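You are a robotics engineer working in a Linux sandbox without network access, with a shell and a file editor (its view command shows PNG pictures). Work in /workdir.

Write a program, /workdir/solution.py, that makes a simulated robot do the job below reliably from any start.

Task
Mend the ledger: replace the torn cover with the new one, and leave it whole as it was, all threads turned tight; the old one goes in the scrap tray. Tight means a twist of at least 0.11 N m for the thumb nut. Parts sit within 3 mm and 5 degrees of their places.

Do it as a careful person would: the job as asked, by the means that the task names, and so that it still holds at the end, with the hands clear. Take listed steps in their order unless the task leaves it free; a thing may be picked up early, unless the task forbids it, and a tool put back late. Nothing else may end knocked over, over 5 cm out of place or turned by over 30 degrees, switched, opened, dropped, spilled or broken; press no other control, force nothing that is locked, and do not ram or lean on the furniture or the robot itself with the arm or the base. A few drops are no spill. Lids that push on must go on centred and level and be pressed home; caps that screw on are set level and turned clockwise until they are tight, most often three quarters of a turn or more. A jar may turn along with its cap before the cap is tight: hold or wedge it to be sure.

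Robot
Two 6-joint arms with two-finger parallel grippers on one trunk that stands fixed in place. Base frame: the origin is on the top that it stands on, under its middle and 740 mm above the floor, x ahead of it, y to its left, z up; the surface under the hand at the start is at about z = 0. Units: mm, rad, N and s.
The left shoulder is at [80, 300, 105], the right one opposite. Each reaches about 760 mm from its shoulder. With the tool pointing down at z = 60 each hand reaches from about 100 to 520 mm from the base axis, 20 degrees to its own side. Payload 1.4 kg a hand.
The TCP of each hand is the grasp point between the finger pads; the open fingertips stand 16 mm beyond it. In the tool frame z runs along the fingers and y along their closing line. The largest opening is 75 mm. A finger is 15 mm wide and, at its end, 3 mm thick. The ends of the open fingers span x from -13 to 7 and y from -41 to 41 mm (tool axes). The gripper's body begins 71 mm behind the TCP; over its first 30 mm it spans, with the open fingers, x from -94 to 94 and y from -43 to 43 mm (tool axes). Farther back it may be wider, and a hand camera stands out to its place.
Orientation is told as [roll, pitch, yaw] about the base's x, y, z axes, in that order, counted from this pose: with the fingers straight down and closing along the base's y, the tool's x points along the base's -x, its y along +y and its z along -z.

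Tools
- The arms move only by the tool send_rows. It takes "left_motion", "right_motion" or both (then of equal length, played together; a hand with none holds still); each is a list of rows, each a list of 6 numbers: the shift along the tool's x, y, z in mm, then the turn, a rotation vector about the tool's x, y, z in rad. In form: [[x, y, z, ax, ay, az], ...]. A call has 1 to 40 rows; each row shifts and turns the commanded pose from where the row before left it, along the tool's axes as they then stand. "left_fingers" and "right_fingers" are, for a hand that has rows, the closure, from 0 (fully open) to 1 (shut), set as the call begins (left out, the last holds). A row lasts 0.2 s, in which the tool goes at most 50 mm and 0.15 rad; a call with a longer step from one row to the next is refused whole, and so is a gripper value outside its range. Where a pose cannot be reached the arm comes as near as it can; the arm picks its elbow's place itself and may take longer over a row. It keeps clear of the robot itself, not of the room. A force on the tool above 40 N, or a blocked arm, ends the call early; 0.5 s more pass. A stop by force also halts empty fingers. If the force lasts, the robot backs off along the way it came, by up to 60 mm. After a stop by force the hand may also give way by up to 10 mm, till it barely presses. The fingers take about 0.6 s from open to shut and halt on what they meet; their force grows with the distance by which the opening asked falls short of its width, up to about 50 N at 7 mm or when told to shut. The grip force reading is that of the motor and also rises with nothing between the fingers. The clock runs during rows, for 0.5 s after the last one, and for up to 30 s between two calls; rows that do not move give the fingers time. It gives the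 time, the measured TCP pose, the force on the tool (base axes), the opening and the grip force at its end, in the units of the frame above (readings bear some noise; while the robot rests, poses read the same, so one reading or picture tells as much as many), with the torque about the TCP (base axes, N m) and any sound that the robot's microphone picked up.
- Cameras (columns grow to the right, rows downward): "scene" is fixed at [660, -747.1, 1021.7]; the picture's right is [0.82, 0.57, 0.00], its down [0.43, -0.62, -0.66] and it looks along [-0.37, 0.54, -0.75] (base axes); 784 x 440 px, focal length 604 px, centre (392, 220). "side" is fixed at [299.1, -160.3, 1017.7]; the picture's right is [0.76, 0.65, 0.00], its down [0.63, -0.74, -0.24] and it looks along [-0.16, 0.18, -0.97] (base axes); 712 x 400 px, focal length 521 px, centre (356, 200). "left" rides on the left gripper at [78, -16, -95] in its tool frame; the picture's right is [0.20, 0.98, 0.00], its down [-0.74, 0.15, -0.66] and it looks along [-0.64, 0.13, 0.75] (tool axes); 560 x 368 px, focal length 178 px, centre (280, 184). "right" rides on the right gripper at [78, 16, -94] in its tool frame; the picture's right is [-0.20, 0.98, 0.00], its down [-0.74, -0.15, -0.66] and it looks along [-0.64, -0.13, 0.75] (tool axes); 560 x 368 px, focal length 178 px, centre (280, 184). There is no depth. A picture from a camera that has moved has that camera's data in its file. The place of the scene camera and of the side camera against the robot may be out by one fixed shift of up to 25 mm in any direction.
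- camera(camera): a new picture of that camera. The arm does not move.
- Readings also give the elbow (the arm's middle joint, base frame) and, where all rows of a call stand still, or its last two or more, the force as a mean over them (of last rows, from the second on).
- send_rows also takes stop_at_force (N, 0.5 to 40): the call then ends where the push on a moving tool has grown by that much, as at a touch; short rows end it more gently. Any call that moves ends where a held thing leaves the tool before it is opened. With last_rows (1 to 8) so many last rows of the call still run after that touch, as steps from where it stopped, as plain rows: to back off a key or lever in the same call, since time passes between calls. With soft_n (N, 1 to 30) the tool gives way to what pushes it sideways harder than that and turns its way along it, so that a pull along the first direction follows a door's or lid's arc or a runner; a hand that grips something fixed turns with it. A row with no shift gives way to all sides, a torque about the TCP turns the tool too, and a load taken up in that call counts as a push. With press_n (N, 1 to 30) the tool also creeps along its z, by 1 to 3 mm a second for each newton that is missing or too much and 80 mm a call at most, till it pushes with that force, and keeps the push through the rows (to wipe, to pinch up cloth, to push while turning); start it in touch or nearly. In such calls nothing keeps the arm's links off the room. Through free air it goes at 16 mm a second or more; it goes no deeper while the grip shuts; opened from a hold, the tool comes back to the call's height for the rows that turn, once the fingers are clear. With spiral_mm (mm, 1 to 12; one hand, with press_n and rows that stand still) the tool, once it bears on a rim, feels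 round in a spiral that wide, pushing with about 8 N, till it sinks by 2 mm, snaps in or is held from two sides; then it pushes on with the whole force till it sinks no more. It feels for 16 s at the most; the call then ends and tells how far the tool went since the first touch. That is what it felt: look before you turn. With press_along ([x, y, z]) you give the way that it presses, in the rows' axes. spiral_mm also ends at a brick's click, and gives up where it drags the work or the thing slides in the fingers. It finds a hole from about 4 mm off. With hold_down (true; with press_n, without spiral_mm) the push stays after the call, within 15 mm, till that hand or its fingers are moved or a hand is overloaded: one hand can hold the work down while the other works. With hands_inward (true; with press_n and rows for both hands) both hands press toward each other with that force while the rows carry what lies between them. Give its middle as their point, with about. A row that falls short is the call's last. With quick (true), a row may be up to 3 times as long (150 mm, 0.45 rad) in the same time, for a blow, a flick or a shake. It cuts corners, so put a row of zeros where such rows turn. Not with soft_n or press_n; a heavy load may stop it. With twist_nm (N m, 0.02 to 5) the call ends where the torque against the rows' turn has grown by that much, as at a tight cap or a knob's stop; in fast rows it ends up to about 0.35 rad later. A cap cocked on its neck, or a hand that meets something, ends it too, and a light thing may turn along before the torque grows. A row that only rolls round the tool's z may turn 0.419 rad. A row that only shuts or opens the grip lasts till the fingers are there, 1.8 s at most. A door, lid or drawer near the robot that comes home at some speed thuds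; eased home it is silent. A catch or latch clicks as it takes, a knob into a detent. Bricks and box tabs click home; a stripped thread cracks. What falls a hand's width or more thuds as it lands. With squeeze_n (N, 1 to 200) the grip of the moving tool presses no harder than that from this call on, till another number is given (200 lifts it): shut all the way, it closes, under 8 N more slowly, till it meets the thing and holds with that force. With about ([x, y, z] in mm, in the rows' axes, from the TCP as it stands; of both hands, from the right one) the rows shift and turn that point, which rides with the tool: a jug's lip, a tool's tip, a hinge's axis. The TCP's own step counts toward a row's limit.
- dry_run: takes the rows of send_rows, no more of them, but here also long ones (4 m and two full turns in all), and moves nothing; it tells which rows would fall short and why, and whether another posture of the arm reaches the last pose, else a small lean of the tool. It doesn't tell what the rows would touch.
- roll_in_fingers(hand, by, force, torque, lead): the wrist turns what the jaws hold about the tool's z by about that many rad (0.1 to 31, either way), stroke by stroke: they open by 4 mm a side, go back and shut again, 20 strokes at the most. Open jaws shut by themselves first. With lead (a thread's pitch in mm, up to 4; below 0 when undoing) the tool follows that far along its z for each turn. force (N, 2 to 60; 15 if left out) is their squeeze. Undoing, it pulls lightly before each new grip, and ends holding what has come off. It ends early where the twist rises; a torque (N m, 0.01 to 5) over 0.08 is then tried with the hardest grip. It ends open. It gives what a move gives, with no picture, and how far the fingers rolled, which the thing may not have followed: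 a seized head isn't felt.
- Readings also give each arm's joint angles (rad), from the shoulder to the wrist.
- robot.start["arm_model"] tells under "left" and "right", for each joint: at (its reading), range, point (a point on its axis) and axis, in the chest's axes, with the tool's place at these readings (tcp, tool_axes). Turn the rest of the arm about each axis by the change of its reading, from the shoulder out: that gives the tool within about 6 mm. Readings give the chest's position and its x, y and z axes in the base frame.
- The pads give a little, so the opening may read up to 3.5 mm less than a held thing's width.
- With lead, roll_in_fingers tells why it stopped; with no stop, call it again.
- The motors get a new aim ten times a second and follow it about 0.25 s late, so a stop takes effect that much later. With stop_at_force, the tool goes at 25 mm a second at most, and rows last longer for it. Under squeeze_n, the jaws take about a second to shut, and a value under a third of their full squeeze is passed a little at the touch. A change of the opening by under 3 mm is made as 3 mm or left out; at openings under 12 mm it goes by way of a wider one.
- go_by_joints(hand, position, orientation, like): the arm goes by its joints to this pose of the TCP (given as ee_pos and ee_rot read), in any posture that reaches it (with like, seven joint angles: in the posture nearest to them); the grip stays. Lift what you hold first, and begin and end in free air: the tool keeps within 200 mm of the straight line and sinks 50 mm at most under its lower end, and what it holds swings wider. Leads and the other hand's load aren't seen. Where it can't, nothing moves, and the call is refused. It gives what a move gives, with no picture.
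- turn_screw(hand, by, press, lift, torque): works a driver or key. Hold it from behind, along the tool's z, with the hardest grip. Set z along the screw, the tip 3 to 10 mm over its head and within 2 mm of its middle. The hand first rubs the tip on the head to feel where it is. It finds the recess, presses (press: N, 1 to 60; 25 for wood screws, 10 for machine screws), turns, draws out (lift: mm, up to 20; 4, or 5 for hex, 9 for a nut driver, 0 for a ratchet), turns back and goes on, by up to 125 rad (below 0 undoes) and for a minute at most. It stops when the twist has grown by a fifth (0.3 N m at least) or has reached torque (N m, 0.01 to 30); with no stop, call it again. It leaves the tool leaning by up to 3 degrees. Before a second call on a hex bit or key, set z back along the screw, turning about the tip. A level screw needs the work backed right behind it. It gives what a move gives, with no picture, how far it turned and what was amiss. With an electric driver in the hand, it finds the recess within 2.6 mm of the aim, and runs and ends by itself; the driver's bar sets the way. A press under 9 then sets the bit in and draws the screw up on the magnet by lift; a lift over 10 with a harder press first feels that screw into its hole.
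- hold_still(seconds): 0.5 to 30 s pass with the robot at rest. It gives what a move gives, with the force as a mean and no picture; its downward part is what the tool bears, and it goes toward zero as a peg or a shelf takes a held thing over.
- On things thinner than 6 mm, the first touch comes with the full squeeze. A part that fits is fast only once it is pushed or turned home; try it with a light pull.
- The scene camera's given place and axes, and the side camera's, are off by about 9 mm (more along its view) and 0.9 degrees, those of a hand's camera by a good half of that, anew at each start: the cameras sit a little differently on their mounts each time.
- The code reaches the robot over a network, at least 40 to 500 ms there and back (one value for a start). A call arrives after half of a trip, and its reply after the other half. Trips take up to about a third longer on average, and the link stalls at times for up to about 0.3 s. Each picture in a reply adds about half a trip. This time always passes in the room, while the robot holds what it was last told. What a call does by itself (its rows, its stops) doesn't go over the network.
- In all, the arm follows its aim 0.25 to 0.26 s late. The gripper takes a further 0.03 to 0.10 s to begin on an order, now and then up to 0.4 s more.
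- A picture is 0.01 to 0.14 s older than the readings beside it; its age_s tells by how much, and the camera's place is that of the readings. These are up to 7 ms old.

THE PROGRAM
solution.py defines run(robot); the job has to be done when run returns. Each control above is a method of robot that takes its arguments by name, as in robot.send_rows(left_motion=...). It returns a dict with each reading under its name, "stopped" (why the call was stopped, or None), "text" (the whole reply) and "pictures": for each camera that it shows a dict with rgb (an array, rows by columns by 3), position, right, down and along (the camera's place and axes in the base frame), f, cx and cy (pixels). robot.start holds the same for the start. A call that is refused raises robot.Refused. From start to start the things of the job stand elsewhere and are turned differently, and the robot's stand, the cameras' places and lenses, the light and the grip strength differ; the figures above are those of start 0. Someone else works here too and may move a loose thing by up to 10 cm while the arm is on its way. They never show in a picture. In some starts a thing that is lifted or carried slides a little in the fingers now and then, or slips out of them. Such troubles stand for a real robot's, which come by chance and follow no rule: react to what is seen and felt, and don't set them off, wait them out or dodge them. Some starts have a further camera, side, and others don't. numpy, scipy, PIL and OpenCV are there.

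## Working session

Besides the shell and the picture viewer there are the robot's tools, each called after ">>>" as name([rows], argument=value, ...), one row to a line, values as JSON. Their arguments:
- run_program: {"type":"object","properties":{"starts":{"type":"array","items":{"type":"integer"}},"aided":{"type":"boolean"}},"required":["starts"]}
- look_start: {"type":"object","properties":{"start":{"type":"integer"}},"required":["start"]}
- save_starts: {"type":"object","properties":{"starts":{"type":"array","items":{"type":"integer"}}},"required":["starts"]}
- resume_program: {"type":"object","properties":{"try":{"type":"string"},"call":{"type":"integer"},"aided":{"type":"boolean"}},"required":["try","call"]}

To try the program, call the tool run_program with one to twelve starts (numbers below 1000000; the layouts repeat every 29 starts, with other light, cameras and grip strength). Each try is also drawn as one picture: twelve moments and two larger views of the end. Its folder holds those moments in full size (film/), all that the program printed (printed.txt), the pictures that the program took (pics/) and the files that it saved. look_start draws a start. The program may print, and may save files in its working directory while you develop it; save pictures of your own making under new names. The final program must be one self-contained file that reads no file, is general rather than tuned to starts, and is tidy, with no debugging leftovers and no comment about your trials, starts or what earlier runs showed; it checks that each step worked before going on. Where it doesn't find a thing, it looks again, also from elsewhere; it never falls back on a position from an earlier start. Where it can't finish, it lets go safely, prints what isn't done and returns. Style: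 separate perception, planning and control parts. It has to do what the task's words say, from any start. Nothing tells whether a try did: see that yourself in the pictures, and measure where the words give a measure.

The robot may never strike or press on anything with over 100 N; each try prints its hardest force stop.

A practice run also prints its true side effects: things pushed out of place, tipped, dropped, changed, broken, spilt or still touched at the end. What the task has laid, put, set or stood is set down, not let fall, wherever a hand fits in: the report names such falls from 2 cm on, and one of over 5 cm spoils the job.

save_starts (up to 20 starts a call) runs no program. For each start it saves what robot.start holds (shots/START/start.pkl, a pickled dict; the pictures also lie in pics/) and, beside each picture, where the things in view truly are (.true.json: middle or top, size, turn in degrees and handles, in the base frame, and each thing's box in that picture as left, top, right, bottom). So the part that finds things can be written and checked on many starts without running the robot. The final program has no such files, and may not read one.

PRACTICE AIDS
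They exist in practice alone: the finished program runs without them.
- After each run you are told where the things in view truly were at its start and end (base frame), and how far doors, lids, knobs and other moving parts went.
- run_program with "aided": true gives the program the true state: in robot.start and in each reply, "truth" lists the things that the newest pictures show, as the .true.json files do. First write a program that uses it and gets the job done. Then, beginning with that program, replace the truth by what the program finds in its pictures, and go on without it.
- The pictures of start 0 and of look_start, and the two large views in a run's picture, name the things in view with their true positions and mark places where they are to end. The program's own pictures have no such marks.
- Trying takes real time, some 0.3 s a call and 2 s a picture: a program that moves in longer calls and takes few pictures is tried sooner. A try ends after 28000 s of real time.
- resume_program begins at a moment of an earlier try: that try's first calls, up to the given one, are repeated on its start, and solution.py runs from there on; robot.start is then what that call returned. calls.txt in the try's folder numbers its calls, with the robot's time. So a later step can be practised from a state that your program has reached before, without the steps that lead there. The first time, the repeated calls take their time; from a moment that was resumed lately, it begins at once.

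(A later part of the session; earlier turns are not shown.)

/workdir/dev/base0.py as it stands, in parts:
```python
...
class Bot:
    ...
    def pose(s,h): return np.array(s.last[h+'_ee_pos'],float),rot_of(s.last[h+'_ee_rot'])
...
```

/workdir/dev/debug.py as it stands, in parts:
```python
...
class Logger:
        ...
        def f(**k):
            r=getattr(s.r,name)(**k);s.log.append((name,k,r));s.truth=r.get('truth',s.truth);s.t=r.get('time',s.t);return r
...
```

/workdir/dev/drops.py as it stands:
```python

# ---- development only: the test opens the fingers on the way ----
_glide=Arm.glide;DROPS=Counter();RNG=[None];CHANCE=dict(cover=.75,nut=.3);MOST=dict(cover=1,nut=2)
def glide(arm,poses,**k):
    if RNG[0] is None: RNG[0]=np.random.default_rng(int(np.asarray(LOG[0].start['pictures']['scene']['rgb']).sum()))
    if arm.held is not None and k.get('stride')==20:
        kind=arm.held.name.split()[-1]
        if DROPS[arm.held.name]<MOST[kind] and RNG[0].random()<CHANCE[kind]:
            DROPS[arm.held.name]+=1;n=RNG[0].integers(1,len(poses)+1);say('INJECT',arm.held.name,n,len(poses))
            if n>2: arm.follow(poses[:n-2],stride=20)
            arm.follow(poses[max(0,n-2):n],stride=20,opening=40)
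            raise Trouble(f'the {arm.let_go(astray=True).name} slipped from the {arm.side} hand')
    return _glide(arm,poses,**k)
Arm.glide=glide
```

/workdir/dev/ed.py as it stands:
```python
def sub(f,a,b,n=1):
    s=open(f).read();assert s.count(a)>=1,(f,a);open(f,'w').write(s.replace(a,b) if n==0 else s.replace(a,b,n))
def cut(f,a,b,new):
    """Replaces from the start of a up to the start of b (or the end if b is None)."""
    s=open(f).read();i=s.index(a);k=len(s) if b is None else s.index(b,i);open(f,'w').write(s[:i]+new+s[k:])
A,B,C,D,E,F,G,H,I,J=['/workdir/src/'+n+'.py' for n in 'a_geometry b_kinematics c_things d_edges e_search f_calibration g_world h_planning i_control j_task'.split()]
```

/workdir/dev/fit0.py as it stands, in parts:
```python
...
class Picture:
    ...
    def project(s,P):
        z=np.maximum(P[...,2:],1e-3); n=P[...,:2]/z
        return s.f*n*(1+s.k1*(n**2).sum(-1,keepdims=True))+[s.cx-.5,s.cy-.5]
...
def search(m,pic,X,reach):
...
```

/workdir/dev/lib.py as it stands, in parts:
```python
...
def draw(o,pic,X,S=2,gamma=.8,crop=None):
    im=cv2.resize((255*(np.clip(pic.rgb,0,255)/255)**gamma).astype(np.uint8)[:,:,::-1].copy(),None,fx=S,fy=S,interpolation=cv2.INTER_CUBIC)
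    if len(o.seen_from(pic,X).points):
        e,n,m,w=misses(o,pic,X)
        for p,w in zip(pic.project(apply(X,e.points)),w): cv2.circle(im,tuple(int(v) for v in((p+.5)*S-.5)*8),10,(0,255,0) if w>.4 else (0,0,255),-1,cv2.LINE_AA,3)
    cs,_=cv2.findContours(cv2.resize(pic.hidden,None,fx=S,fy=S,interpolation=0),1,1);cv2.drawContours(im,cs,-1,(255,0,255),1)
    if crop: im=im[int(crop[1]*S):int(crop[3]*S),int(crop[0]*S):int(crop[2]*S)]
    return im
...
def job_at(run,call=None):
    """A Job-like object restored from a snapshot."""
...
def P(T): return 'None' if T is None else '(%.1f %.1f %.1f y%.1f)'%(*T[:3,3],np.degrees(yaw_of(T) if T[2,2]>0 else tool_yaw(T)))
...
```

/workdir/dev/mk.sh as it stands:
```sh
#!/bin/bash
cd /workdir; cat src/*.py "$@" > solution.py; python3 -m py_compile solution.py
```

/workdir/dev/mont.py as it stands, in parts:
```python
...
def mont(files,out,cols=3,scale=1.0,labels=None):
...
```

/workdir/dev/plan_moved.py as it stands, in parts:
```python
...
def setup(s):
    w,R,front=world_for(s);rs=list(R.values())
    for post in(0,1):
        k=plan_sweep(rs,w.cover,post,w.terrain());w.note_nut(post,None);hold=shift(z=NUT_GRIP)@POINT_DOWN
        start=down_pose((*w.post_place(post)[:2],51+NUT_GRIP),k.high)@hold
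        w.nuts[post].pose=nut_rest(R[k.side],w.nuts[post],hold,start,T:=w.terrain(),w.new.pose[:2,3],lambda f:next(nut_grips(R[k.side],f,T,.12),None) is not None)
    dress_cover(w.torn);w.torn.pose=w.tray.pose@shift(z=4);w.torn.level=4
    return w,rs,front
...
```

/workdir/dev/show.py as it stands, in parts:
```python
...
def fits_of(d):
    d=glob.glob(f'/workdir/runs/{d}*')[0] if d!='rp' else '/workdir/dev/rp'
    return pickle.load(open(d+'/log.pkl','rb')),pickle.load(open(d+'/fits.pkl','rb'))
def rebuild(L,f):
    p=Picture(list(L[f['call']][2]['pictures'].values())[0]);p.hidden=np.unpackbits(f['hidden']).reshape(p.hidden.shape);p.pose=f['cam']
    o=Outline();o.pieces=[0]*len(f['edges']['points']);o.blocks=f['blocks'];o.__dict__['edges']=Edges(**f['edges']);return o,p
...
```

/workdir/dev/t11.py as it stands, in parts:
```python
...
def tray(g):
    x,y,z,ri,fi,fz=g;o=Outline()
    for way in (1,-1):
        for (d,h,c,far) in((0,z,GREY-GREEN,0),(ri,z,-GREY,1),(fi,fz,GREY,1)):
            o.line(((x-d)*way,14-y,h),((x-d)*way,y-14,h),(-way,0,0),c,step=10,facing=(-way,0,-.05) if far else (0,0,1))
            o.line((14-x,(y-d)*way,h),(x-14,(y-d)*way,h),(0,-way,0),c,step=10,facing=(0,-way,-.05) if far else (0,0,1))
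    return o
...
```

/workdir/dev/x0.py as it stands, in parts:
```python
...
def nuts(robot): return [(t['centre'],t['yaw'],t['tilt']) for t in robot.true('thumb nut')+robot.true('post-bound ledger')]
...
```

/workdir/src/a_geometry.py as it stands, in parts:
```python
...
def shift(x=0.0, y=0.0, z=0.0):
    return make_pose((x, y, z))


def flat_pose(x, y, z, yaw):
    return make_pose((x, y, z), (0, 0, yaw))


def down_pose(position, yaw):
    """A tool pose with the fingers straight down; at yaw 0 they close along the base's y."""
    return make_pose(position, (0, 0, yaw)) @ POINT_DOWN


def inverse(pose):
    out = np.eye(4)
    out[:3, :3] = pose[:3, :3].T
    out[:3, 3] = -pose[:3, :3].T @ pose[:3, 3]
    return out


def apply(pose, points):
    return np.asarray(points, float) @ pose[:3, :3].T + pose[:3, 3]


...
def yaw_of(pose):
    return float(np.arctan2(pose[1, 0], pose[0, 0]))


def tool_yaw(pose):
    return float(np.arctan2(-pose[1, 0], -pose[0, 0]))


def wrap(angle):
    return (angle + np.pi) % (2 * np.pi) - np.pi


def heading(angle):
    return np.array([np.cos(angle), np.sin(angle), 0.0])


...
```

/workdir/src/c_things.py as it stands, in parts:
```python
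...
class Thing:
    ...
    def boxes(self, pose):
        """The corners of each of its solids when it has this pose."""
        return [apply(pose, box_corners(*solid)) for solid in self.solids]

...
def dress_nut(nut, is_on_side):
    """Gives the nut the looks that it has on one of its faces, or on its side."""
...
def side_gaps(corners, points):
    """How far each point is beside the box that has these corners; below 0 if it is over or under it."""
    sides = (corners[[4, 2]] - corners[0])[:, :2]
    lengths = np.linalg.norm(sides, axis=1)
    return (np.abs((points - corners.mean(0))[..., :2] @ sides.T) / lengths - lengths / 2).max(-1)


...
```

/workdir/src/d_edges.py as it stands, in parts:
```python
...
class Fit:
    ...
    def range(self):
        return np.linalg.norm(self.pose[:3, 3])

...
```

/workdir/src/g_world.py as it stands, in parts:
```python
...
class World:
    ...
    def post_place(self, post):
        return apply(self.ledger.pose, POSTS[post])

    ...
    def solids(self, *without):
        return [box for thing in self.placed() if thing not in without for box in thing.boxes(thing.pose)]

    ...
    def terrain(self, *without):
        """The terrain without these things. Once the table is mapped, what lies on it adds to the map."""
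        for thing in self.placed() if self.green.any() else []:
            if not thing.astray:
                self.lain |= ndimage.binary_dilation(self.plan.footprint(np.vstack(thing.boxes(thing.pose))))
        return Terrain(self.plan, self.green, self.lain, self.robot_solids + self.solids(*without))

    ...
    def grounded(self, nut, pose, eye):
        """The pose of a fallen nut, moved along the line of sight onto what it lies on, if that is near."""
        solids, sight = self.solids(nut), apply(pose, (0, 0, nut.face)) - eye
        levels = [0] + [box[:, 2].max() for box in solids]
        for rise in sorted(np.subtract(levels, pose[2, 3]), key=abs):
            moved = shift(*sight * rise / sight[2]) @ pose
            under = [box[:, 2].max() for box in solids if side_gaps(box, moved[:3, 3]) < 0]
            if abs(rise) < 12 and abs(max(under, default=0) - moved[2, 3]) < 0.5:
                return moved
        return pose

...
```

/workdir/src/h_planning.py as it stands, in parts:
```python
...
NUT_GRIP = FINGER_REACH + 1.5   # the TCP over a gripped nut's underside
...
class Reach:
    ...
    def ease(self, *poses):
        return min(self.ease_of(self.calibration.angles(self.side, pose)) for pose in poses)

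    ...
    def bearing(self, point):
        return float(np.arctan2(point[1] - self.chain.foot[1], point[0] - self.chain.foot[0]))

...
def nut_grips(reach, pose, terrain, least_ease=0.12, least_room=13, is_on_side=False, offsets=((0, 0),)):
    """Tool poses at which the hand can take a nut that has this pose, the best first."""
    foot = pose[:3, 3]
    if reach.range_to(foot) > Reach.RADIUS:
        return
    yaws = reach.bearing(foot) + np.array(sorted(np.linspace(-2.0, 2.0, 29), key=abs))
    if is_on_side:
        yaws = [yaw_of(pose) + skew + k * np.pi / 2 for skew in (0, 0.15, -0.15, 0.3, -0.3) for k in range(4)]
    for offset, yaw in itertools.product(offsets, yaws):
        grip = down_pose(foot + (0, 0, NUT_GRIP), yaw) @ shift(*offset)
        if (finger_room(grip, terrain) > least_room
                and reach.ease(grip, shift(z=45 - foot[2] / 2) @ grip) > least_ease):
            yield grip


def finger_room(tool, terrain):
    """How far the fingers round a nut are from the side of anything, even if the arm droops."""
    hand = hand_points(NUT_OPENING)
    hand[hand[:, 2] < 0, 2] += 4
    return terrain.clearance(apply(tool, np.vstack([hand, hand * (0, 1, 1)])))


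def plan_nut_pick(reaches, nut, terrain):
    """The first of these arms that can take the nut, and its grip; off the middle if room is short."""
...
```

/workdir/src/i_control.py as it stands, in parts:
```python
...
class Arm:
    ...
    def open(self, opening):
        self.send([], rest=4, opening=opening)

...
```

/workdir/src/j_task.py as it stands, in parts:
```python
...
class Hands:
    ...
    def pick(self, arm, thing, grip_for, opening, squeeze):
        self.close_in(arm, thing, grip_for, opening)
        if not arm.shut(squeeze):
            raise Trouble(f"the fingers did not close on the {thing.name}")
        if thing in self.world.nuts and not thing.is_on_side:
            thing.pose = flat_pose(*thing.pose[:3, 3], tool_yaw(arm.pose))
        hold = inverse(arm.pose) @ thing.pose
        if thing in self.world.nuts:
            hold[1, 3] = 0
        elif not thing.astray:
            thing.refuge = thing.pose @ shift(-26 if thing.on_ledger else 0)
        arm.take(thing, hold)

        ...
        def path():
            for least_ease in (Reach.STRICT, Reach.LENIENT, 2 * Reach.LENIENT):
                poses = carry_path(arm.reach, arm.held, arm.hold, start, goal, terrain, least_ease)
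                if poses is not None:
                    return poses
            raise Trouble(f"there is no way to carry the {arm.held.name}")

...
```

```bash
cd /workdir && grep -hE "==|!!|sight|held" runs/064_start179/trace.txt runs/065_start180/trace.txt | sed -E 's/ (([0-9]+\/[01]\.[0-9]+ ){3,})(([0-9]+\/[01]\.[0-9]+ ){3})/ .. \3/' | cut -c1-190
```

```text
  0 == find t=0 thumb nut
  2 sight l thumb nut True  (187.4 5.6 23.6 y0.1 t0.0) .. 18/0.78 20/0.87 24/1.00 <398 33 0 y121 t0> <191 10 39 y-61 t26>
  2 == recover_nut t=813 0
  2 == pick_nut t=813 thumb nut
  2 !! trouble no hand can take the thumb nut
  2 == clear_hands t=813
  3 == find t=815 thumb nut
  5 sight l thumb nut True  (183.5 8.8 39.0 y0.1 t0.0) .. 11/0.46 12/0.50 20/0.91 <398 33 0 y121 t0> <191 10 39 y-61 t26>
  5 == recover_nut t=816 0
  5 == pick_nut t=816 thumb nut
  5 == close_in t=816 left thumb nut
  7 sight l thumb nut True  (183.5 10.4 43.8 y0.1 t0.0) .. 19/0.79 19/0.79 22/1.00 <398 33 0 y121 t0> <191 10 39 y-61 t26>
 10 sight l thumb nut True  (183.9 11.3 44.0 y0.1 t0.0) .. 17/0.71 17/0.71 23/1.00 <398 33 0 y121 t0> <191 10 39 y-61 t26>
 16 == put_aside t=834 left
 16 == carry t=834 left
 18 held thumb nut None <398 33 0 y121 t0> <190 12 51 y-61 t26>
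 20 held thumb nut None <398 33 0 y121 t0> <240 56 5 y48 t26>
 20 == set_down t=843 left 42
 26 sight l thumb nut True  (232.3 55.9 0.0 y-54.4 t0.0) 23/1.00 <398 33 0 y121 t0> <242 56 0 y49 t0>
 26 == finish t=851
 26 == clear_hands t=851
  0 == find t=0 thumb nut
  2 sight l thumb nut True  (260.2 158.5 39.0 y71.4 t0.0) .. 14/0.58 14/0.54 21/0.95 <274 156 38 y-121 t28> <395 129 0 y178 t0>
  2 == recover_nut t=490 1
  2 == pick_nut t=490 thumb nut
  2 == close_in t=490 left thumb nut
  4 sight l thumb nut True  (258.1 158.5 42.0 y71.4 t0.0) .. 18/0.75 16/0.73 20/0.95 <274 156 38 y-121 t28> <395 129 0 y178 t0>
  7 sight l thumb nut True  (259.1 158.8 39.0 y71.4 t0.0) .. 9/0.50 20/0.83 18/0.78 <274 156 38 y-121 t28> <395 129 0 y178 t0>
 14 == put_aside t=509 left
 14 == carry t=509 left
 16 held thumb nut None <272 157 56 y-121 t29> <395 129 0 y178 t0>
 19 held thumb nut None <355 150 44 y-73 t30> <395 129 0 y178 t0>
 19 == set_down t=518 left 42
 25 sight l thumb nut True  (348.1 150.1 0.0 y-3.7 t0.0) 24/1.00 <362 149 0 y-72 t0> <395 129 0 y178 t0>
 25 == finish t=528
 25 == clear_hands t=528
```

```bash
cd /workdir && python - <<'E'
import sys;sys.path.insert(0,'dev')
from ed import *
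sub(G,'if abs(rise) < 12 and','if abs(rise) < 20 and')
s=open('dev/drops.py').read()
s=s.replace("CHANCE=dict(cover=.75,nut=.3)","CHANCE=dict(cover=0,nut=.4)").replace("n=RNG[0].integers(1,len(poses)+1);","n=RNG[0].integers(1,(len(poses) if RNG[0].random()<.4 else min(12,len(poses)))+1);")
open('dev/drops.py','w').write(s)
E
dev/mk.sh dev/debug.py dev/drops.py && echo built
```

```text
built
```

>>> run_program(starts=[189,1036,1000,1106,1097,1080,1134,1198,1038,1188,1023,1003], aided=true)

```text
start 189: the program ran to its end; ended at 1117 s after 403 calls; force stops 0; side effects: none; picture: runs/066_start189/film.png
truly, at the start (base frame, mm): post-bound ledger middle [344.0, 53.0, 23.0], turned 105.0 degrees; new cover middle [274.0, -251.0, 6.0], turned 87.0 degrees; thumb nut middle [393.0, 138.0, 46.0], turned 105.0 degrees; thumb nut middle [258.0, 101.0, 46.0], turned 105.0 degrees; torn cover middle [344.0, 53.0, 33.0], turned 105.0 degrees; scrap top [305.0, 295.0, 4.0], turned 90.0 degrees; scrap tray middle [305.0, 295.0, 14.0], turned 90.0 degrees; pocket volume middle [305.0, -434.0, 62.0], turned 90.0 degrees; pocket volume middle [305.0, -488.0, 62.0], turned 90.0 degrees; sorting stand middle [305.0, -515.0, 19.0], turned 90.0 degrees; pocket volume middle [305.0, -542.0, 62.0], turned -90.0 degrees; pocket volume middle [305.0, -596.0, 62.0], turned 90.0 degrees
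truly, at the end (base frame, mm): post-bound ledger middle [347.0, 54.0, 23.0], turned 106.0 degrees; new cover middle [347.0, 55.0, 33.0], turned 106.0 degrees; thumb nut middle [396.0, 140.0, 46.0], turned -35.0 degrees; thumb nut middle [261.0, 102.0, 46.0], turned 21.0 degrees; torn cover middle [306.0, 293.0, 10.0], turned 90.0 degrees; scrap top [305.0, 295.0, 4.0], turned 90.0 degrees; pocket volume middle [305.0, -434.0, 62.0], turned 90.0 degrees; pocket volume middle [305.0, -488.0, 62.0], turned 90.0 degrees; scrap tray middle [305.0, 295.0, 14.0], turned 90.0 degrees; pocket volume middle [305.0, -542.0, 62.0], turned -90.0 degrees; sorting stand middle [305.0, -515.0, 19.0], turned 90.0 degrees; pocket volume middle [305.0, -596.0, 62.0], turned 90.0 degrees; teak book case middle [285.0, -760.0, 40.0], turned 90.0 degrees
the thumb nut slipped from the left hand
the new cover slipped from the right hand
The ledger is mended.
calls 404 sim 1117 real 1295 troubles 2

start 1036: the program ran to its end; ended at 1155 s after 410 calls; force stops 0; side effects: none; picture: runs/066_start1036/film.png
truly, at the start (base frame, mm): post-bound ledger middle [313.0, 140.0, 23.0], turned 96.0 degrees; new cover middle [228.0, -138.0, 6.0], turned -17.0 degrees; thumb nut middle [375.0, 217.0, 46.0], turned 96.0 degrees; thumb nut middle [236.0, 202.0, 46.0], turned 96.0 degrees; torn cover middle [313.0, 140.0, 33.0], turned 96.0 degrees; scrap top [305.0, 395.0, 4.0], turned 90.0 degrees; pocket volume middle [305.0, -334.0, 62.0], turned 90.0 degrees; pocket volume middle [305.0, -388.0, 62.0], turned 90.0 degrees; scrap tray middle [305.0, 395.0, 14.0], turned 90.0 degrees; pocket volume middle [305.0, -442.0, 62.0], turned -90.0 degrees; sorting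 stand middle [305.0, -415.0, 19.0], turned 90.0 degrees; pocket volume middle [305.0, -496.0, 62.0], turned 90.0 degrees
truly, at the end (base frame, mm): post-bound ledger middle [308.0, 141.0, 23.0], turned 98.0 degrees; new cover middle [307.0, 140.0, 33.0], turned 98.0 degrees; thumb nut middle [368.0, 219.0, 46.0], turned -168.0 degrees; thumb nut middle [229.0, 200.0, 46.0], turned -141.0 degrees; torn cover middle [305.0, 392.0, 10.0], turned 90.0 degrees; scrap top [305.0, 395.0, 4.0], turned 90.0 degrees; pocket volume middle [305.0, -334.0, 62.0], turned 90.0 degrees; pocket volume middle [305.0, -388.0, 62.0], turned 90.0 degrees; pocket volume middle [305.0, -442.0, 62.0], turned -90.0 degrees; sorting stand middle [305.0, -415.0, 19.0], turned 90.0 degrees; scrap tray middle [305.0, 395.0, 14.0], turned 90.0 degrees; pocket volume middle [305.0, -496.0, 62.0], turned 90.0 degrees; teak book case middle [285.0, -660.0, 40.0], turned 90.0 degrees; picture card middle [-4.0, -660.0, 133.0], turned 90.0 degrees
the thumb nut slipped from the left hand
The ledger is mended.
calls 411 sim 1155 real 1287 troubles 1

start 1000: the program ran to its end; ended at 1225 s after 456 calls; force stops 0; side effects: none; picture: runs/066_start1000/film.png
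truly, at the start (base frame, mm): post-bound ledger middle [206.0, 76.0, 23.0], turned 89.0 degrees; new cover middle [328.0, -194.0, 6.0], turned 30.0 degrees; thumb nut middle [278.0, 144.0, 46.0], turned 89.0 degrees; thumb nut middle [138.0, 147.0, 46.0], turned 89.0 degrees; torn cover middle [206.0, 76.0, 33.0], turned 89.0 degrees; scrap top [305.0, 295.0, 4.0], turned 90.0 degrees; scrap tray middle [305.0, 295.0, 14.0], turned 90.0 degrees; pocket volume middle [305.0, -434.0, 62.0], turned 90.0 degrees; pocket volume middle [305.0, -488.0, 62.0], turned 90.0 degrees; sorting stand middle [305.0, -515.0, 19.0], turned 90.0 degrees; pocket volume middle [305.0, -542.0, 62.0], turned -90.0 degrees; pocket volume middle [305.0, -596.0, 62.0], turned 90.0 degrees
truly, at the end (base frame, mm): post-bound ledger middle [211.0, 78.0, 23.0], turned 87.0 degrees; new cover middle [212.0, 77.0, 33.0], turned 87.0 degrees; thumb nut middle [284.0, 144.0, 46.0], turned 80.0 degrees; thumb nut middle [144.0, 150.0, 46.0], turned -101.0 degrees; torn cover middle [307.0, 289.0, 10.0], turned 90.0 degrees; scrap top [305.0, 295.0, 4.0], turned 90.0 degrees; pocket volume middle [305.0, -434.0, 62.0], turned 90.0 degrees; scrap tray middle [305.0, 295.0, 14.0], turned 90.0 degrees; pocket volume middle [305.0, -488.0, 62.0], turned 90.0 degrees; pocket volume middle [305.0, -542.0, 62.0], turned -90.0 degrees; sorting stand middle [305.0, -515.0, 19.0], turned 90.0 degrees; pocket volume middle [305.0, -596.0, 62.0], turned 90.0 degrees; teak book case middle [285.0, -760.0, 40.0], turned 90.0 degrees
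the thumb nut slipped from the left hand
the thumb nut slipped from the left hand
the thumb nut is not where it was
the nut does not take on its thread
The ledger is mended.
calls 457 sim 1225 real 1417 troubles 4

start 1106: the program ran to its end; ended at 1126 s after 414 calls; force stops 0; side effects: none; picture: runs/066_start1106/film.png
truly, at the start (base frame, mm): post-bound ledger middle [303.0, 22.0, 23.0], turned 96.0 degrees; new cover middle [288.0, -268.0, 6.0], turned -21.0 degrees; thumb nut middle [365.0, 99.0, 46.0], turned 96.0 degrees; thumb nut middle [226.0, 83.0, 46.0], turned 96.0 degrees; torn cover middle [303.0, 22.0, 33.0], turned 96.0 degrees; scrap top [255.0, 245.0, 4.0], turned 90.0 degrees; scrap tray middle [255.0, 245.0, 14.0], turned 90.0 degrees; pocket volume middle [255.0, -484.0, 62.0], turned 90.0 degrees; pocket volume middle [255.0, -538.0, 62.0], turned 90.0 degrees; sorting stand middle [255.0, -565.0, 19.0], turned 90.0 degrees; pocket volume middle [255.0, -592.0, 62.0], turned -90.0 degrees; pocket volume middle [255.0, -646.0, 62.0], turned 90.0 degrees
truly, at the end (base frame, mm): post-bound ledger middle [303.0, 21.0, 23.0], turned 97.0 degrees; new cover middle [304.0, 20.0, 33.0], turned 97.0 degrees; thumb nut middle [364.0, 98.0, 46.0], turned 129.0 degrees; thumb nut middle [225.0, 81.0, 46.0], turned 112.0 degrees; torn cover middle [252.0, 241.0, 10.0], turned 90.0 degrees; scrap top [255.0, 245.0, 4.0], turned 90.0 degrees; pocket volume middle [255.0, -484.0, 62.0], turned 90.0 degrees; scrap tray middle [255.0, 245.0, 14.0], turned 90.0 degrees; pocket volume middle [255.0, -538.0, 62.0], turned 90.0 degrees; pocket volume middle [255.0, -592.0, 62.0], turned -90.0 degrees; sorting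 stand middle [255.0, -565.0, 19.0], turned 90.0 degrees; pocket volume middle [255.0, -646.0, 62.0], turned 90.0 degrees
the thumb nut slipped from the left hand
The ledger is mended.
calls 415 sim 1126 real 1247 troubles 1

start 1097: the program ran to its end; ended at 1156 s after 444 calls; force stops 0; side effects: none; picture: runs/066_start1097/film.png
truly, at the start (base frame, mm): post-bound ledger middle [248.0, -26.0, 23.0], turned 97.0 degrees; new cover middle [281.0, -291.0, 6.0], turned 23.0 degrees; thumb nut middle [309.0, 51.0, 46.0], turned 97.0 degrees; thumb nut middle [170.0, 34.0, 46.0], turned 97.0 degrees; torn cover middle [248.0, -26.0, 33.0], turned 97.0 degrees; scrap top [305.0, 195.0, 4.0], turned 90.0 degrees; scrap tray middle [305.0, 195.0, 14.0], turned 90.0 degrees; pocket volume middle [305.0, -534.0, 62.0], turned 90.0 degrees; pocket volume middle [305.0, -588.0, 62.0], turned 90.0 degrees; sorting stand middle [305.0, -615.0, 19.0], turned 90.0 degrees; pocket volume middle [305.0, -642.0, 62.0], turned -90.0 degrees; pocket volume middle [305.0, -696.0, 62.0], turned 90.0 degrees
truly, at the end (base frame, mm): post-bound ledger middle [246.0, -24.0, 23.0], turned 98.0 degrees; new cover middle [246.0, -23.0, 33.0], turned 98.0 degrees; thumb nut middle [306.0, 54.0, 46.0], turned -92.0 degrees; thumb nut middle [167.0, 35.0, 46.0], turned -152.0 degrees; torn cover middle [305.0, 191.0, 10.0], turned 90.0 degrees; scrap top [305.0, 195.0, 4.0], turned 90.0 degrees; pocket volume middle [305.0, -534.0, 62.0], turned 90.0 degrees; scrap tray middle [305.0, 195.0, 14.0], turned 90.0 degrees; pocket volume middle [305.0, -588.0, 62.0], turned 90.0 degrees; sorting stand middle [305.0, -615.0, 19.0], turned 90.0 degrees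; pocket volume middle [305.0, -642.0, 62.0], turned -90.0 degrees; pocket volume middle [305.0, -696.0, 62.0], turned 90.0 degrees
the thumb nut slipped from the left hand
the thumb nut slipped from the left hand
The ledger is mended.
calls 445 sim 1156 real 1315 troubles 2

start 1080: the program ran to its end; ended at 1128 s after 417 calls; force stops 0; side effects: none; picture: runs/066_start1080/film.png
truly, at the start (base frame, mm): post-bound ledger middle [352.0, 44.0, 23.0], turned 110.0 degrees; new cover middle [297.0, -221.0, 6.0], turned -124.0 degrees; thumb nut middle [394.0, 133.0, 46.0], turned 110.0 degrees; thumb nut middle [262.0, 86.0, 46.0], turned 110.0 degrees; torn cover middle [352.0, 44.0, 33.0], turned 110.0 degrees; scrap top [305.0, 295.0, 4.0], turned 90.0 degrees; scrap tray middle [305.0, 295.0, 14.0], turned 90.0 degrees; pocket volume middle [305.0, -434.0, 62.0], turned 90.0 degrees; pocket volume middle [305.0, -488.0, 62.0], turned 90.0 degrees; sorting stand middle [305.0, -515.0, 19.0], turned 90.0 degrees; pocket volume middle [305.0, -542.0, 62.0], turned -90.0 degrees
truly, at the end (base frame, mm): post-bound ledger middle [354.0, 49.0, 23.0], turned 107.0 degrees; new cover middle [354.0, 50.0, 33.0], turned 108.0 degrees; thumb nut middle [400.0, 137.0, 46.0], turned -147.0 degrees; thumb nut middle [267.0, 95.0, 46.0], turned -169.0 degrees; torn cover middle [304.0, 291.0, 10.0], turned 90.0 degrees; scrap top [305.0, 295.0, 4.0], turned 90.0 degrees; pocket volume middle [305.0, -434.0, 62.0], turned 90.0 degrees; scrap tray middle [305.0, 295.0, 14.0], turned 90.0 degrees; pocket volume middle [305.0, -488.0, 62.0], turned 90.0 degrees; pocket volume middle [305.0, -542.0, 62.0], turned -90.0 degrees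; sorting stand middle [305.0, -515.0, 19.0], turned 90.0 degrees; pocket volume middle [305.0, -596.0, 62.0], turned 90.0 degrees; teak book case middle [285.0, -760.0, 40.0], turned 90.0 degrees
the nut does not take on its thread
the thumb nut slipped from the left hand
the thumb nut is not where it was
The ledger is mended.
calls 418 sim 1128 real 1273 troubles 3

start 1134: the program ran to its end; ended at 1175 s after 446 calls; force stops 0; side effects: none; picture: runs/066_start1134/film.png
truly, at the start (base frame, mm): post-bound ledger middle [284.0, -14.0, 23.0], turned 85.0 degrees; new cover middle [279.0, -272.0, 6.0], turned 161.0 degrees; thumb nut middle [360.0, 50.0, 46.0], turned 85.0 degrees; thumb nut middle [220.0, 61.0, 46.0], turned 85.0 degrees; torn cover middle [284.0, -14.0, 33.0], turned 85.0 degrees; scrap top [255.0, 245.0, 4.0], turned 90.0 degrees; scrap tray middle [255.0, 245.0, 14.0], turned 90.0 degrees; pocket volume middle [255.0, -484.0, 62.0], turned 90.0 degrees; pocket volume middle [255.0, -538.0, 62.0], turned 90.0 degrees; sorting stand middle [255.0, -565.0, 19.0], turned 90.0 degrees; pocket volume middle [255.0, -592.0, 62.0], turned -90.0 degrees; pocket volume middle [255.0, -646.0, 62.0], turned 90.0 degrees
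truly, at the end (base frame, mm): post-bound ledger middle [287.0, -10.0, 23.0], turned 84.0 degrees; new cover middle [287.0, -11.0, 33.0], turned 84.0 degrees; thumb nut middle [364.0, 51.0, 46.0], turned 127.0 degrees; thumb nut middle [225.0, 67.0, 46.0], turned 74.0 degrees; torn cover middle [256.0, 239.0, 10.0], turned 90.0 degrees; scrap top [255.0, 245.0, 4.0], turned 90.0 degrees; pocket volume middle [255.0, -484.0, 62.0], turned 90.0 degrees; scrap tray middle [255.0, 245.0, 14.0], turned 90.0 degrees; pocket volume middle [255.0, -538.0, 62.0], turned 90.0 degrees; pocket volume middle [255.0, -592.0, 62.0], turned -90.0 degrees; sorting stand middle [255.0, -565.0, 19.0], turned 90.0 degrees; pocket volume middle [255.0, -646.0, 62.0], turned 90.0 degrees
the thumb nut slipped from the left hand
the thumb nut slipped from the left hand
the thumb nut is not where it was
The ledger is mended.
calls 447 sim 1175 real 1320 troubles 3

start 1198: the program ran to its end; ended at 1171 s after 435 calls; force stops 0; side effects: none; picture: runs/066_start1198/film.png
truly, at the start (base frame, mm): post-bound ledger middle [298.0, -12.0, 23.0], turned 75.0 degrees; new cover middle [273.0, -309.0, 6.0], turned 45.0 degrees; thumb nut middle [384.0, 38.0, 46.0], turned 75.0 degrees; thumb nut middle [249.0, 74.0, 46.0], turned 75.0 degrees; torn cover middle [298.0, -12.0, 33.0], turned 75.0 degrees; scrap top [255.0, 245.0, 4.0], turned 90.0 degrees; scrap tray middle [255.0, 245.0, 14.0], turned 90.0 degrees; pocket volume middle [255.0, -484.0, 62.0], turned 90.0 degrees; pocket volume middle [255.0, -538.0, 62.0], turned 90.0 degrees; sorting stand middle [255.0, -565.0, 19.0], turned 90.0 degrees; pocket volume middle [255.0, -592.0, 62.0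], turned -90.0 degrees; pocket volume middle [255.0, -646.0, 62.0], turned 90.0 degrees
truly, at the end (base frame, mm): post-bound ledger middle [298.0, -7.0, 23.0], turned 75.0 degrees; new cover middle [299.0, -7.0, 33.0], turned 75.0 degrees; thumb nut middle [384.0, 42.0, 46.0], turned -149.0 degrees; thumb nut middle [248.0, 77.0, 46.0], turned 140.0 degrees; torn cover middle [253.0, 242.0, 10.0], turned 90.0 degrees; scrap top [255.0, 245.0, 4.0], turned 90.0 degrees; pocket volume middle [255.0, -484.0, 62.0], turned 90.0 degrees; scrap tray middle [255.0, 245.0, 14.0], turned 90.0 degrees; pocket volume middle [255.0, -538.0, 62.0], turned 90.0 degrees; pocket volume middle [255.0, -592.0, 62.0], turned -90.0 degrees; sorting stand middle [255.0, -565.0, 19.0], turned 90.0 degrees; pocket volume middle [255.0, -646.0, 62.0], turned 90.0 degrees
the thumb nut slipped from the left hand
the thumb nut slipped from the left hand
The ledger is mended.
calls 436 sim 1171 real 1305 troubles 2

start 1038: the program ran to its end; ended at 293 s after 109 calls; force stops 0; side effects: none; picture: runs/066_start1038/film.png
truly, at the start (base frame, mm): post-bound ledger middle [193.0, -13.0, 23.0], turned 71.0 degrees; new cover middle [264.0, -289.0, 6.0], turned -86.0 degrees; thumb nut middle [282.0, 31.0, 46.0], turned 71.0 degrees; thumb nut middle [149.0, 76.0, 46.0], turned 71.0 degrees; torn cover middle [193.0, -12.0, 33.0], turned 71.0 degrees; scrap top [255.0, 245.0, 4.0], turned 90.0 degrees; scrap tray middle [255.0, 245.0, 14.0], turned 90.0 degrees; pocket volume middle [255.0, -484.0, 62.0], turned 90.0 degrees; pocket volume middle [255.0, -538.0, 62.0], turned 90.0 degrees; sorting stand middle [255.0, -565.0, 19.0], turned 90.0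 degrees; pocket volume middle [255.0, -592.0, 62.0], turned -90.0 degrees; pocket volume middle [255.0, -646.0, 62.0], turned 90.0 degrees
truly, at the end (base frame, mm): post-bound ledger middle [195.0, -12.0, 23.0], turned 71.0 degrees; new cover middle [264.0, -289.0, 6.0], turned -86.0 degrees; thumb nut middle [284.0, 30.0, 46.0], turned 71.0 degrees; thumb nut middle [204.0, 87.0, 12.0], turned 102.0 degrees; torn cover middle [195.0, -12.0, 33.0], turned 71.0 degrees; scrap top [255.0, 245.0, 4.0], turned 90.0 degrees; pocket volume middle [255.0, -484.0, 62.0], turned 90.0 degrees; scrap tray middle [255.0, 245.0, 14.0], turned 90.0 degrees; pocket volume middle [255.0, -538.0, 62.0], turned 90.0 degrees; pocket volume middle [255.0, -592.0, 62.0], turned -90.0 degrees; sorting stand middle [255.0, -565.0, 19.0], turned 90.0 degrees; pocket volume middle [255.0, -646.0, 62.0], turned 90.0 degrees
the thumb nut slipped from the left hand
no hand can take the thumb nut
no hand can take the thumb nut
no hand can take the thumb nut
no hand can take the thumb nut
no hand can take the thumb nut
no hand can take the thumb nut
no hand can take the thumb nut
no hand can take the thumb nut
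no hand can take the thumb nut
Not done: the torn cover is not in the scrap tray; the new cover is not on the ledger; the thumb nuts are not both tight on the new cover
calls 110 sim 293 real 344 troubles 10

start 1188: the program ran to its end; ended at 1216 s after 421 calls; force stops 0; side effects: none; picture: runs/066_start1188/film.png
truly, at the start (base frame, mm): post-bound ledger middle [252.0, 57.0, 23.0], turned 88.0 degrees; new cover middle [274.0, -261.0, 6.0], turned 51.0 degrees; thumb nut middle [325.0, 124.0, 46.0], turned 88.0 degrees; thumb nut middle [185.0, 128.0, 46.0], turned 88.0 degrees; torn cover middle [252.0, 57.0, 33.0], turned 88.0 degrees; scrap top [305.0, 295.0, 4.0], turned 90.0 degrees; scrap tray middle [305.0, 295.0, 14.0], turned 90.0 degrees; pocket volume middle [305.0, -434.0, 62.0], turned 90.0 degrees; pocket volume middle [305.0, -488.0, 62.0], turned 90.0 degrees; sorting stand middle [305.0, -515.0, 19.0], turned 90.0 degrees; pocket volume middle [305.0, -542.0, 62.0], turned -90.0 degrees; pocket volume middle [305.0, -596.0, 62.0], turned 90.0 degrees
truly, at the end (base frame, mm): post-bound ledger middle [249.0, 60.0, 23.0], turned 89.0 degrees; new cover middle [249.0, 59.0, 33.0], turned 89.0 degrees; thumb nut middle [321.0, 128.0, 46.0], turned -146.0 degrees; thumb nut middle [181.0, 131.0, 46.0], turned -153.0 degrees; torn cover middle [306.0, 291.0, 10.0], turned 90.0 degrees; scrap top [305.0, 295.0, 4.0], turned 90.0 degrees; pocket volume middle [305.0, -434.0, 62.0], turned 90.0 degrees; pocket volume middle [305.0, -488.0, 62.0], turned 90.0 degrees; scrap tray middle [305.0, 295.0, 14.0], turned 90.0 degrees; pocket volume middle [305.0, -542.0, 62.0], turned -90.0 degrees; sorting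 stand middle [305.0, -515.0, 19.0], turned 90.0 degrees; pocket volume middle [305.0, -596.0, 62.0], turned 90.0 degrees; teak book case middle [285.0, -760.0, 40.0], turned 90.0 degrees
the thumb nut slipped from the left hand
the thumb nut slipped from the left hand
The ledger is mended.
calls 422 sim 1216 real 1362 troubles 2

start 1023: the program ran to its end; ended at 1047 s after 352 calls; force stops 0; side effects: none; picture: runs/066_start1023/film.png
truly, at the start (base frame, mm): post-bound ledger middle [209.0, -4.0, 23.0], turned 92.0 degrees; new cover middle [278.0, -323.0, 6.0], turned -172.0 degrees; thumb nut middle [277.0, 68.0, 46.0], turned 92.0 degrees; thumb nut middle [137.0, 64.0, 46.0], turned 92.0 degrees; torn cover middle [209.0, -4.0, 33.0], turned 92.0 degrees; scrap top [305.0, 245.0, 4.0], turned 90.0 degrees; scrap tray middle [305.0, 245.0, 14.0], turned 90.0 degrees; pocket volume middle [305.0, -484.0, 62.0], turned 90.0 degrees; pocket volume middle [305.0, -538.0, 62.0], turned 90.0 degrees; sorting stand middle [305.0, -565.0, 19.0], turned 90.0 degrees; pocket volume middle [305.0, -592.0, 62.0], turned -90.0 degrees; pocket volume middle [305.0, -646.0, 62.0], turned 90.0 degrees
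truly, at the end (base frame, mm): post-bound ledger middle [208.0, -2.0, 23.0], turned 92.0 degrees; new cover middle [207.0, -2.0, 33.0], turned 92.0 degrees; thumb nut middle [275.0, 70.0, 46.0], turned 85.0 degrees; thumb nut middle [135.0, 65.0, 46.0], turned -140.0 degrees; torn cover middle [304.0, 242.0, 10.0], turned 90.0 degrees; scrap top [305.0, 245.0, 4.0], turned 90.0 degrees; pocket volume middle [305.0, -484.0, 62.0], turned 90.0 degrees; scrap tray middle [305.0, 245.0, 14.0], turned 90.0 degrees; pocket volume middle [305.0, -538.0, 62.0], turned 90.0 degrees; pocket volume middle [305.0, -592.0, 62.0], turned -90.0 degrees; sorting stand middle [305.0, -565.0, 19.0], turned 90.0 degrees; pocket volume middle [305.0, -646.0, 62.0], turned 90.0 degrees
The ledger is mended.
calls 353 sim 1046 real 1194 troubles 0

start 1003: the program ran to its end; ended at 1177 s after 411 calls; force stops 0; side effects: none; picture: runs/066_start1003/film.png
truly, at the start (base frame, mm): post-bound ledger middle [219.0, -31.0, 23.0], turned 100.0 degrees; new cover middle [312.0, -334.0, 6.0], turned 24.0 degrees; thumb nut middle [276.0, 50.0, 46.0], turned 100.0 degrees; thumb nut middle [138.0, 25.0, 46.0], turned 100.0 degrees; torn cover middle [219.0, -31.0, 33.0], turned 100.0 degrees; scrap top [305.0, 195.0, 4.0], turned 90.0 degrees; scrap tray middle [305.0, 195.0, 14.0], turned 90.0 degrees; pocket volume middle [305.0, -534.0, 62.0], turned 90.0 degrees; pocket volume middle [305.0, -588.0, 62.0], turned 90.0 degrees; sorting stand middle [305.0, -615.0, 19.0], turned 90.0 degrees; pocket volume middle [305.0, -642.0, 62.0], turned -90.0 degrees; pocket volume middle [305.0, -696.0, 62.0], turned 90.0 degrees
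truly, at the end (base frame, mm): post-bound ledger middle [219.0, -29.0, 23.0], turned 101.0 degrees; new cover middle [219.0, -29.0, 33.0], turned 101.0 degrees; thumb nut middle [274.0, 53.0, 46.0], turned -65.0 degrees; thumb nut middle [137.0, 27.0, 46.0], turned -26.0 degrees; torn cover middle [303.0, 190.0, 10.0], turned 90.0 degrees; scrap top [305.0, 195.0, 4.0], turned 90.0 degrees; pocket volume middle [305.0, -534.0, 62.0], turned 90.0 degrees; scrap tray middle [305.0, 195.0, 14.0], turned 90.0 degrees; pocket volume middle [305.0, -588.0, 62.0], turned 90.0 degrees; sorting stand middle [305.0, -615.0, 19.0], turned 90.0 degrees; pocket volume middle [305.0, -642.0, 62.0], turned -90.0 degrees; pocket volume middle [305.0, -696.0, 62.0], turned 90.0 degrees
the thumb nut slipped from the left hand
the thumb nut slipped from the left hand
The ledger is mended.
calls 412 sim 1176 real 1343 troubles 2
```

```bash
cd /workdir && grep -E "STEP|!!|sight . thumb|INJECT" runs/066_start1038/trace.txt | sed -E 's/ (([0-9]+\/[01]\.[0-9]+ ){3,})(([0-9]+\/[01]\.[0-9]+ ){3})/ .. \3/' | cut -c1-190 | head -16; cd dev; cat > q57.py <<'E'
from show import *
import re
def crop(run,c,R=60):
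    L,F=fits_of(run);fs=[f for f in F if f['call']==c];f=max(fs,key=lambda f:f['matched']*f['share']**2);o,p=rebuild(L,f);u,v=p.project(apply(f['pose'],(0,0,10)))
    u=np.clip(u,R,560-R);v=np.clip(v,R,368-R)
    return draw(o,p,f['pose'],3,.9,(int(u-R),int(v-R),int(u+R),int(v+R))),f"{run[-4:]} {c} {f['matched']}/{f['share']:.2f}"
run='066_start1038';calls=[int(l[:3]) for l in open(f'/workdir/runs/{run}/trace.txt') if re.search('sight . thumb',l)][:3]
X=[crop(run,c) for c in calls];mont([x[0] for x in X],'/workdir/view/m.png',3,1,[x[1] for x in X])
j=job_at(run);w=j.world;n=[n for n in w.nuts if n.pose is not None][0];T=w.terrain(n);rel=inverse(w.ledger.pose)@n.pose;print(P(n.pose),n.is_on_side,P(w.ledger.pose),P(rel))
for r in j.reaches:
    for yaw in r.bearing(n.pose[:3,3])+np.linspace(-2,2,29):
        g=down_pose(n.pose[:3,3]+(0,0,NUT_GRIP),yaw);f=[finger_room(g@shift(*o),T) for o in((0,0),(-4,0),(0,5),(0,-5))]
        if max(f)>-2: print(r.side,'%.0f skew %.0f ease %.2f'%(np.degrees(yaw),np.degrees(wrap(yaw-yaw_of(n.pose))),r.ease(g,shift(z=45)@g)),np.round(f,1))
E
python q57.py
```

```text
  0 STEP survey at call 0
 22 STEP take_nut_off at call 22
 78 INJECT thumb nut 1 25
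 79 !! trouble the thumb nut slipped from the left hand
 81 STEP recover_nut at call 81
 83 sight l thumb nut True SIDE (206.0 88.2 0.0 y22.9 t0.0) .. 16/0.67 22/0.85 17/0.71 <284 30 39 y71 t0> <204 87 -4 y102 t86>
 83 STEP recover_nut at call 83
 83 !! trouble no hand can take the thumb nut
 84 STEP recover_nut at call 84
 86 sight l thumb nut True SIDE (206.8 88.3 0.0 y25.6 t0.0) 21/1.00 <284 30 39 y71 t0> <204 87 -4 y102 t86>
 86 STEP recover_nut at call 86
 86 !! trouble no hand can take the thumb nut
 87 STEP recover_nut at call 87
 89 sight l thumb nut True SIDE (206.8 88.3 0.0 y25.6 t0.0) 21/1.00 <284 30 39 y71 t0> <204 87 -4 y102 t86>
 89 STEP recover_nut at call 89
 89 !! trouble no hand can take the thumb nut
(206.6 88.3 -0.0 y25.0) True (196.3 -10.7 0.0 y70.2) (96.7 23.9 -0.0 y-45.2)
left 43 skew 18 ease 0.27 [-5.5 -2.  -3.2 -7.8]
left 51 skew 26 ease 0.27 [-2.4  1.4 -0.7 -4. ]
left 59 skew 34 ease 0.17 [1.1 5.1 2.1 0.2]
right 45 skew 20 ease 0.16 [-4.8 -1.2 -2.7 -7. ]
right 53 skew 28 ease 0.15 [-1.6  2.2 -0.1 -3.1]
right 61 skew 36 ease 0.14 [2.  5.9 2.8 1.2]
right 69 skew 44 ease 0.14 [5.8 9.8 5.9 5.7]
right 78 skew 53 ease 0.14 [2.8 6.7 2.1 3.4]
right 86 skew 61 ease 0.15 [-0.9  3.  -2.2  0.5]
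right 94 skew 69 ease 0.16 [-4.2 -0.5 -6.2 -2.2]
```

View /workdir/view/m.png

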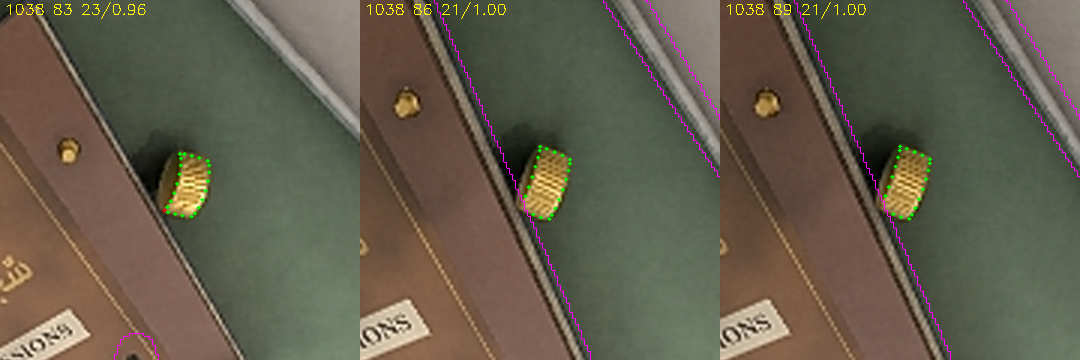

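```bash
cd /workdir && python - <<'E'
import sys;sys.path.insert(0,'dev')
from ed import *
sub(H,'''        yaws = [yaw_of(pose) + skew + k * np.pi / 2 for skew in (0, 0.15, -0.15, 0.3, -0.3) for k in range(4)]
''','''        skews = sorted(np.linspace(-0.72, 0.72, 11), key=abs)
        yaws = [yaw_of(pose) + skew + k * np.pi / 2 for skew in skews for k in range(4)]
''')
sub(J,'''        if thing in self.world.nuts and not thing.is_on_side:
            thing.pose = flat_pose(*thing.pose[:3, 3], tool_yaw(arm.pose))
''','''        if thing in self.world.nuts:    # the pads square a lying nut, by its faces or across them
            yaw = tool_yaw(arm.pose) + np.pi / 2 * (arm.opening < 18)
            is_reversed = thing.is_on_side and heading(yaw) @ thing.pose[:3, 0] < 0
            thing.pose = flat_pose(*thing.pose[:3, 3], yaw + np.pi * is_reversed)
''')
E
cd dev; sed -n 1,25p plan_moved.py; cat > plan_fallen.py <<'E'
"""Can a hand take a nut that fell beside the ledger?"""
from plan_moved import *
def job(s):
    w,rs,front=setup(s);rng=np.random.default_rng(s);out=f'{s:2d} ';nut=w.nuts[0];w.nuts[1].pose=None;n=0;bad=0
    for _ in range(4000):
        u=w.post_place(rng.integers(2))+heading(rng.uniform(0,6.28))*rng.uniform(15,70)
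        gaps=[side_gaps(b,u) for b in w.solids(nut)+w.robot_solids]
        if not 12<min(gaps)<30 or u[0]>front-12: continue
        nut.is_upright=True;dress_nut(nut,rng.random()<.3);nut.astray=True;nut.pose=flat_pose(u[0],u[1],0,rng.uniform(0,6.28));T=w.terrain(nut)
        side,g=plan_nut_pick(rs,nut,T);n+=1
        if g is None: bad+=1;out+='[%.0f,%.0f g%.0f/%.0f]'%(*u[:2],min(gaps)-12,min(side_gaps(b,u) for b in w.tray.boxes(w.tray.pose))-12)
        else: out+='.' if finger_room(g,T)>8 else 'c' if finger_room(g,T)>2.5 else 'C'
        if n==14: break
    return out,bad
if __name__=='__main__':
    from multiprocessing import Pool
    tot=0
    with Pool(2) as Q:
        for l,b in Q.imap(job,[int(a) for a in sys.argv[1:]] or range(29)): print(l,flush=True);tot+=b
    print(tot,'of',29*14)
E
time python plan_fallen.py
```

```text
"""Plans the new cover's moves after random shifts."""
from plan_all import *
def setup(s):
    w,R,front=world_for(s);rs=list(R.values())
    for post in(0,1):
        k=plan_sweep(rs,w.cover,post,w.terrain());w.note_nut(post,None);hold=shift(z=NUT_GRIP)@POINT_DOWN
        start=down_pose((*w.post_place(post)[:2],51+NUT_GRIP),k.high)@hold
        w.nuts[post].pose=nut_rest(R[k.side],w.nuts[post],hold,start,T:=w.terrain(),w.new.pose[:2,3],lambda f:next(nut_grips(R[k.side],f,T,.12),None) is not None)
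    dress_cover(w.torn);w.torn.pose=w.tray.pose@shift(z=4);w.torn.level=4
    return w,rs,front
def moves(w,s,front,n):
    rng=np.random.default_rng(s);T=w.terrain(w.new);out=[];st=json.load(open(f'/workdir/shots/{s}/pics/000_scene.true.json'))['things']
    stand=[t for t in st if t['name']=='sorting stand'][0];sb=apply(true_pose(stand),box_corners((-stand['size'][0]/2,-stand['size'][1]/2,0),(stand['size'][0]/2,stand['size'][1]/2,50)))
    for _ in range(400):
        p=shift(*heading(rng.uniform(0,6.28))*rng.uniform(50,100))@w.new.pose@flat_pose(0,0,0,rng.normal(0,.03));u=apply(p,w.new.underside())
        if u[:,0].max()<front+10 and min(side_gaps(b,u).min() for b in w.solids(w.new)+[sb])>16 and min(side_gaps(b,u).min() for b in w.robot_solids)>-6: out.append(p)
        if len(out)==n: break
    return out
def why(w,rs):
    c=w.new;T=w.terrain(c);o=''
    for r in rs:
        for g in BAR_GRIPS:
            t=c.pose@g;e=r.ease(t,shift(z=30)@t)
            if e>-.3: a=r.calibration.angles(r.side,t);o+=' %s: ease %.2f (joint %.2f) room %.0f tight %.0f get %d;'%(r.side,e,r.chain.margin(a),T.headroom(apply(t,hand_points(45))),T.tight().headroom(apply(t,hand_points(45))),can_get_to(r,t,T))
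    return o
 0 cc.ccCc..c.c.C
 1 ........Cc....
 2 c.c.c.....c..c
 3 ..c.c......c..
 4 .CCcCcccCcCcc[350,130 g0/0]
 5 .cc.c.........
 6 Cc..Cc.[156,151 g2/29][177,156 g3/25]c..[182,157 g3/23]c
 7 CC.c[304,130 g3/50]...ccCCc.
 8 .....cc.cccc..
 9 ccc.cc..ccc.c.
10 .[65,180 g8/51][112,176 g1/54]Cc..[67,172 g5/59]...c..
11 [279,174 g1/7]..c.CCc..[205,143 g0/37]C.[262,170 g4/11]
12 ..c.c.cc...c..
13 ...c.......c.c
14 cccc[121,174 g2/39]c.C[152,172 g1/9]c[284,179 g1/1][115,174 g1/46]C[98,173 g0/62]
15 ...ccccCcccC.c
16 .......c.....c
17 .cc[76,4 g11/85]ccc.C..cc.
18 c...cccCcc.c..
19 ...c.ccCc...cc
20 ..c........c.c
21 .....c.c.c...c
22 [294,110 g1/21].[297,128 g2/2]Cc.....c[324,129 g1/1]cc
23 ..c.....cC..cC
24 .c.cCcccCcc..c
25 .c..ccC.cc[221,79 g2/2]ccc
26 .c..C..c......
27 .c[72,-62 g1/143]..c.c...c..
28 c.cCc..cccc.Cc
22 of 406
real	0m57.352s
user	1m49.398s
sys	0m0.369s
```

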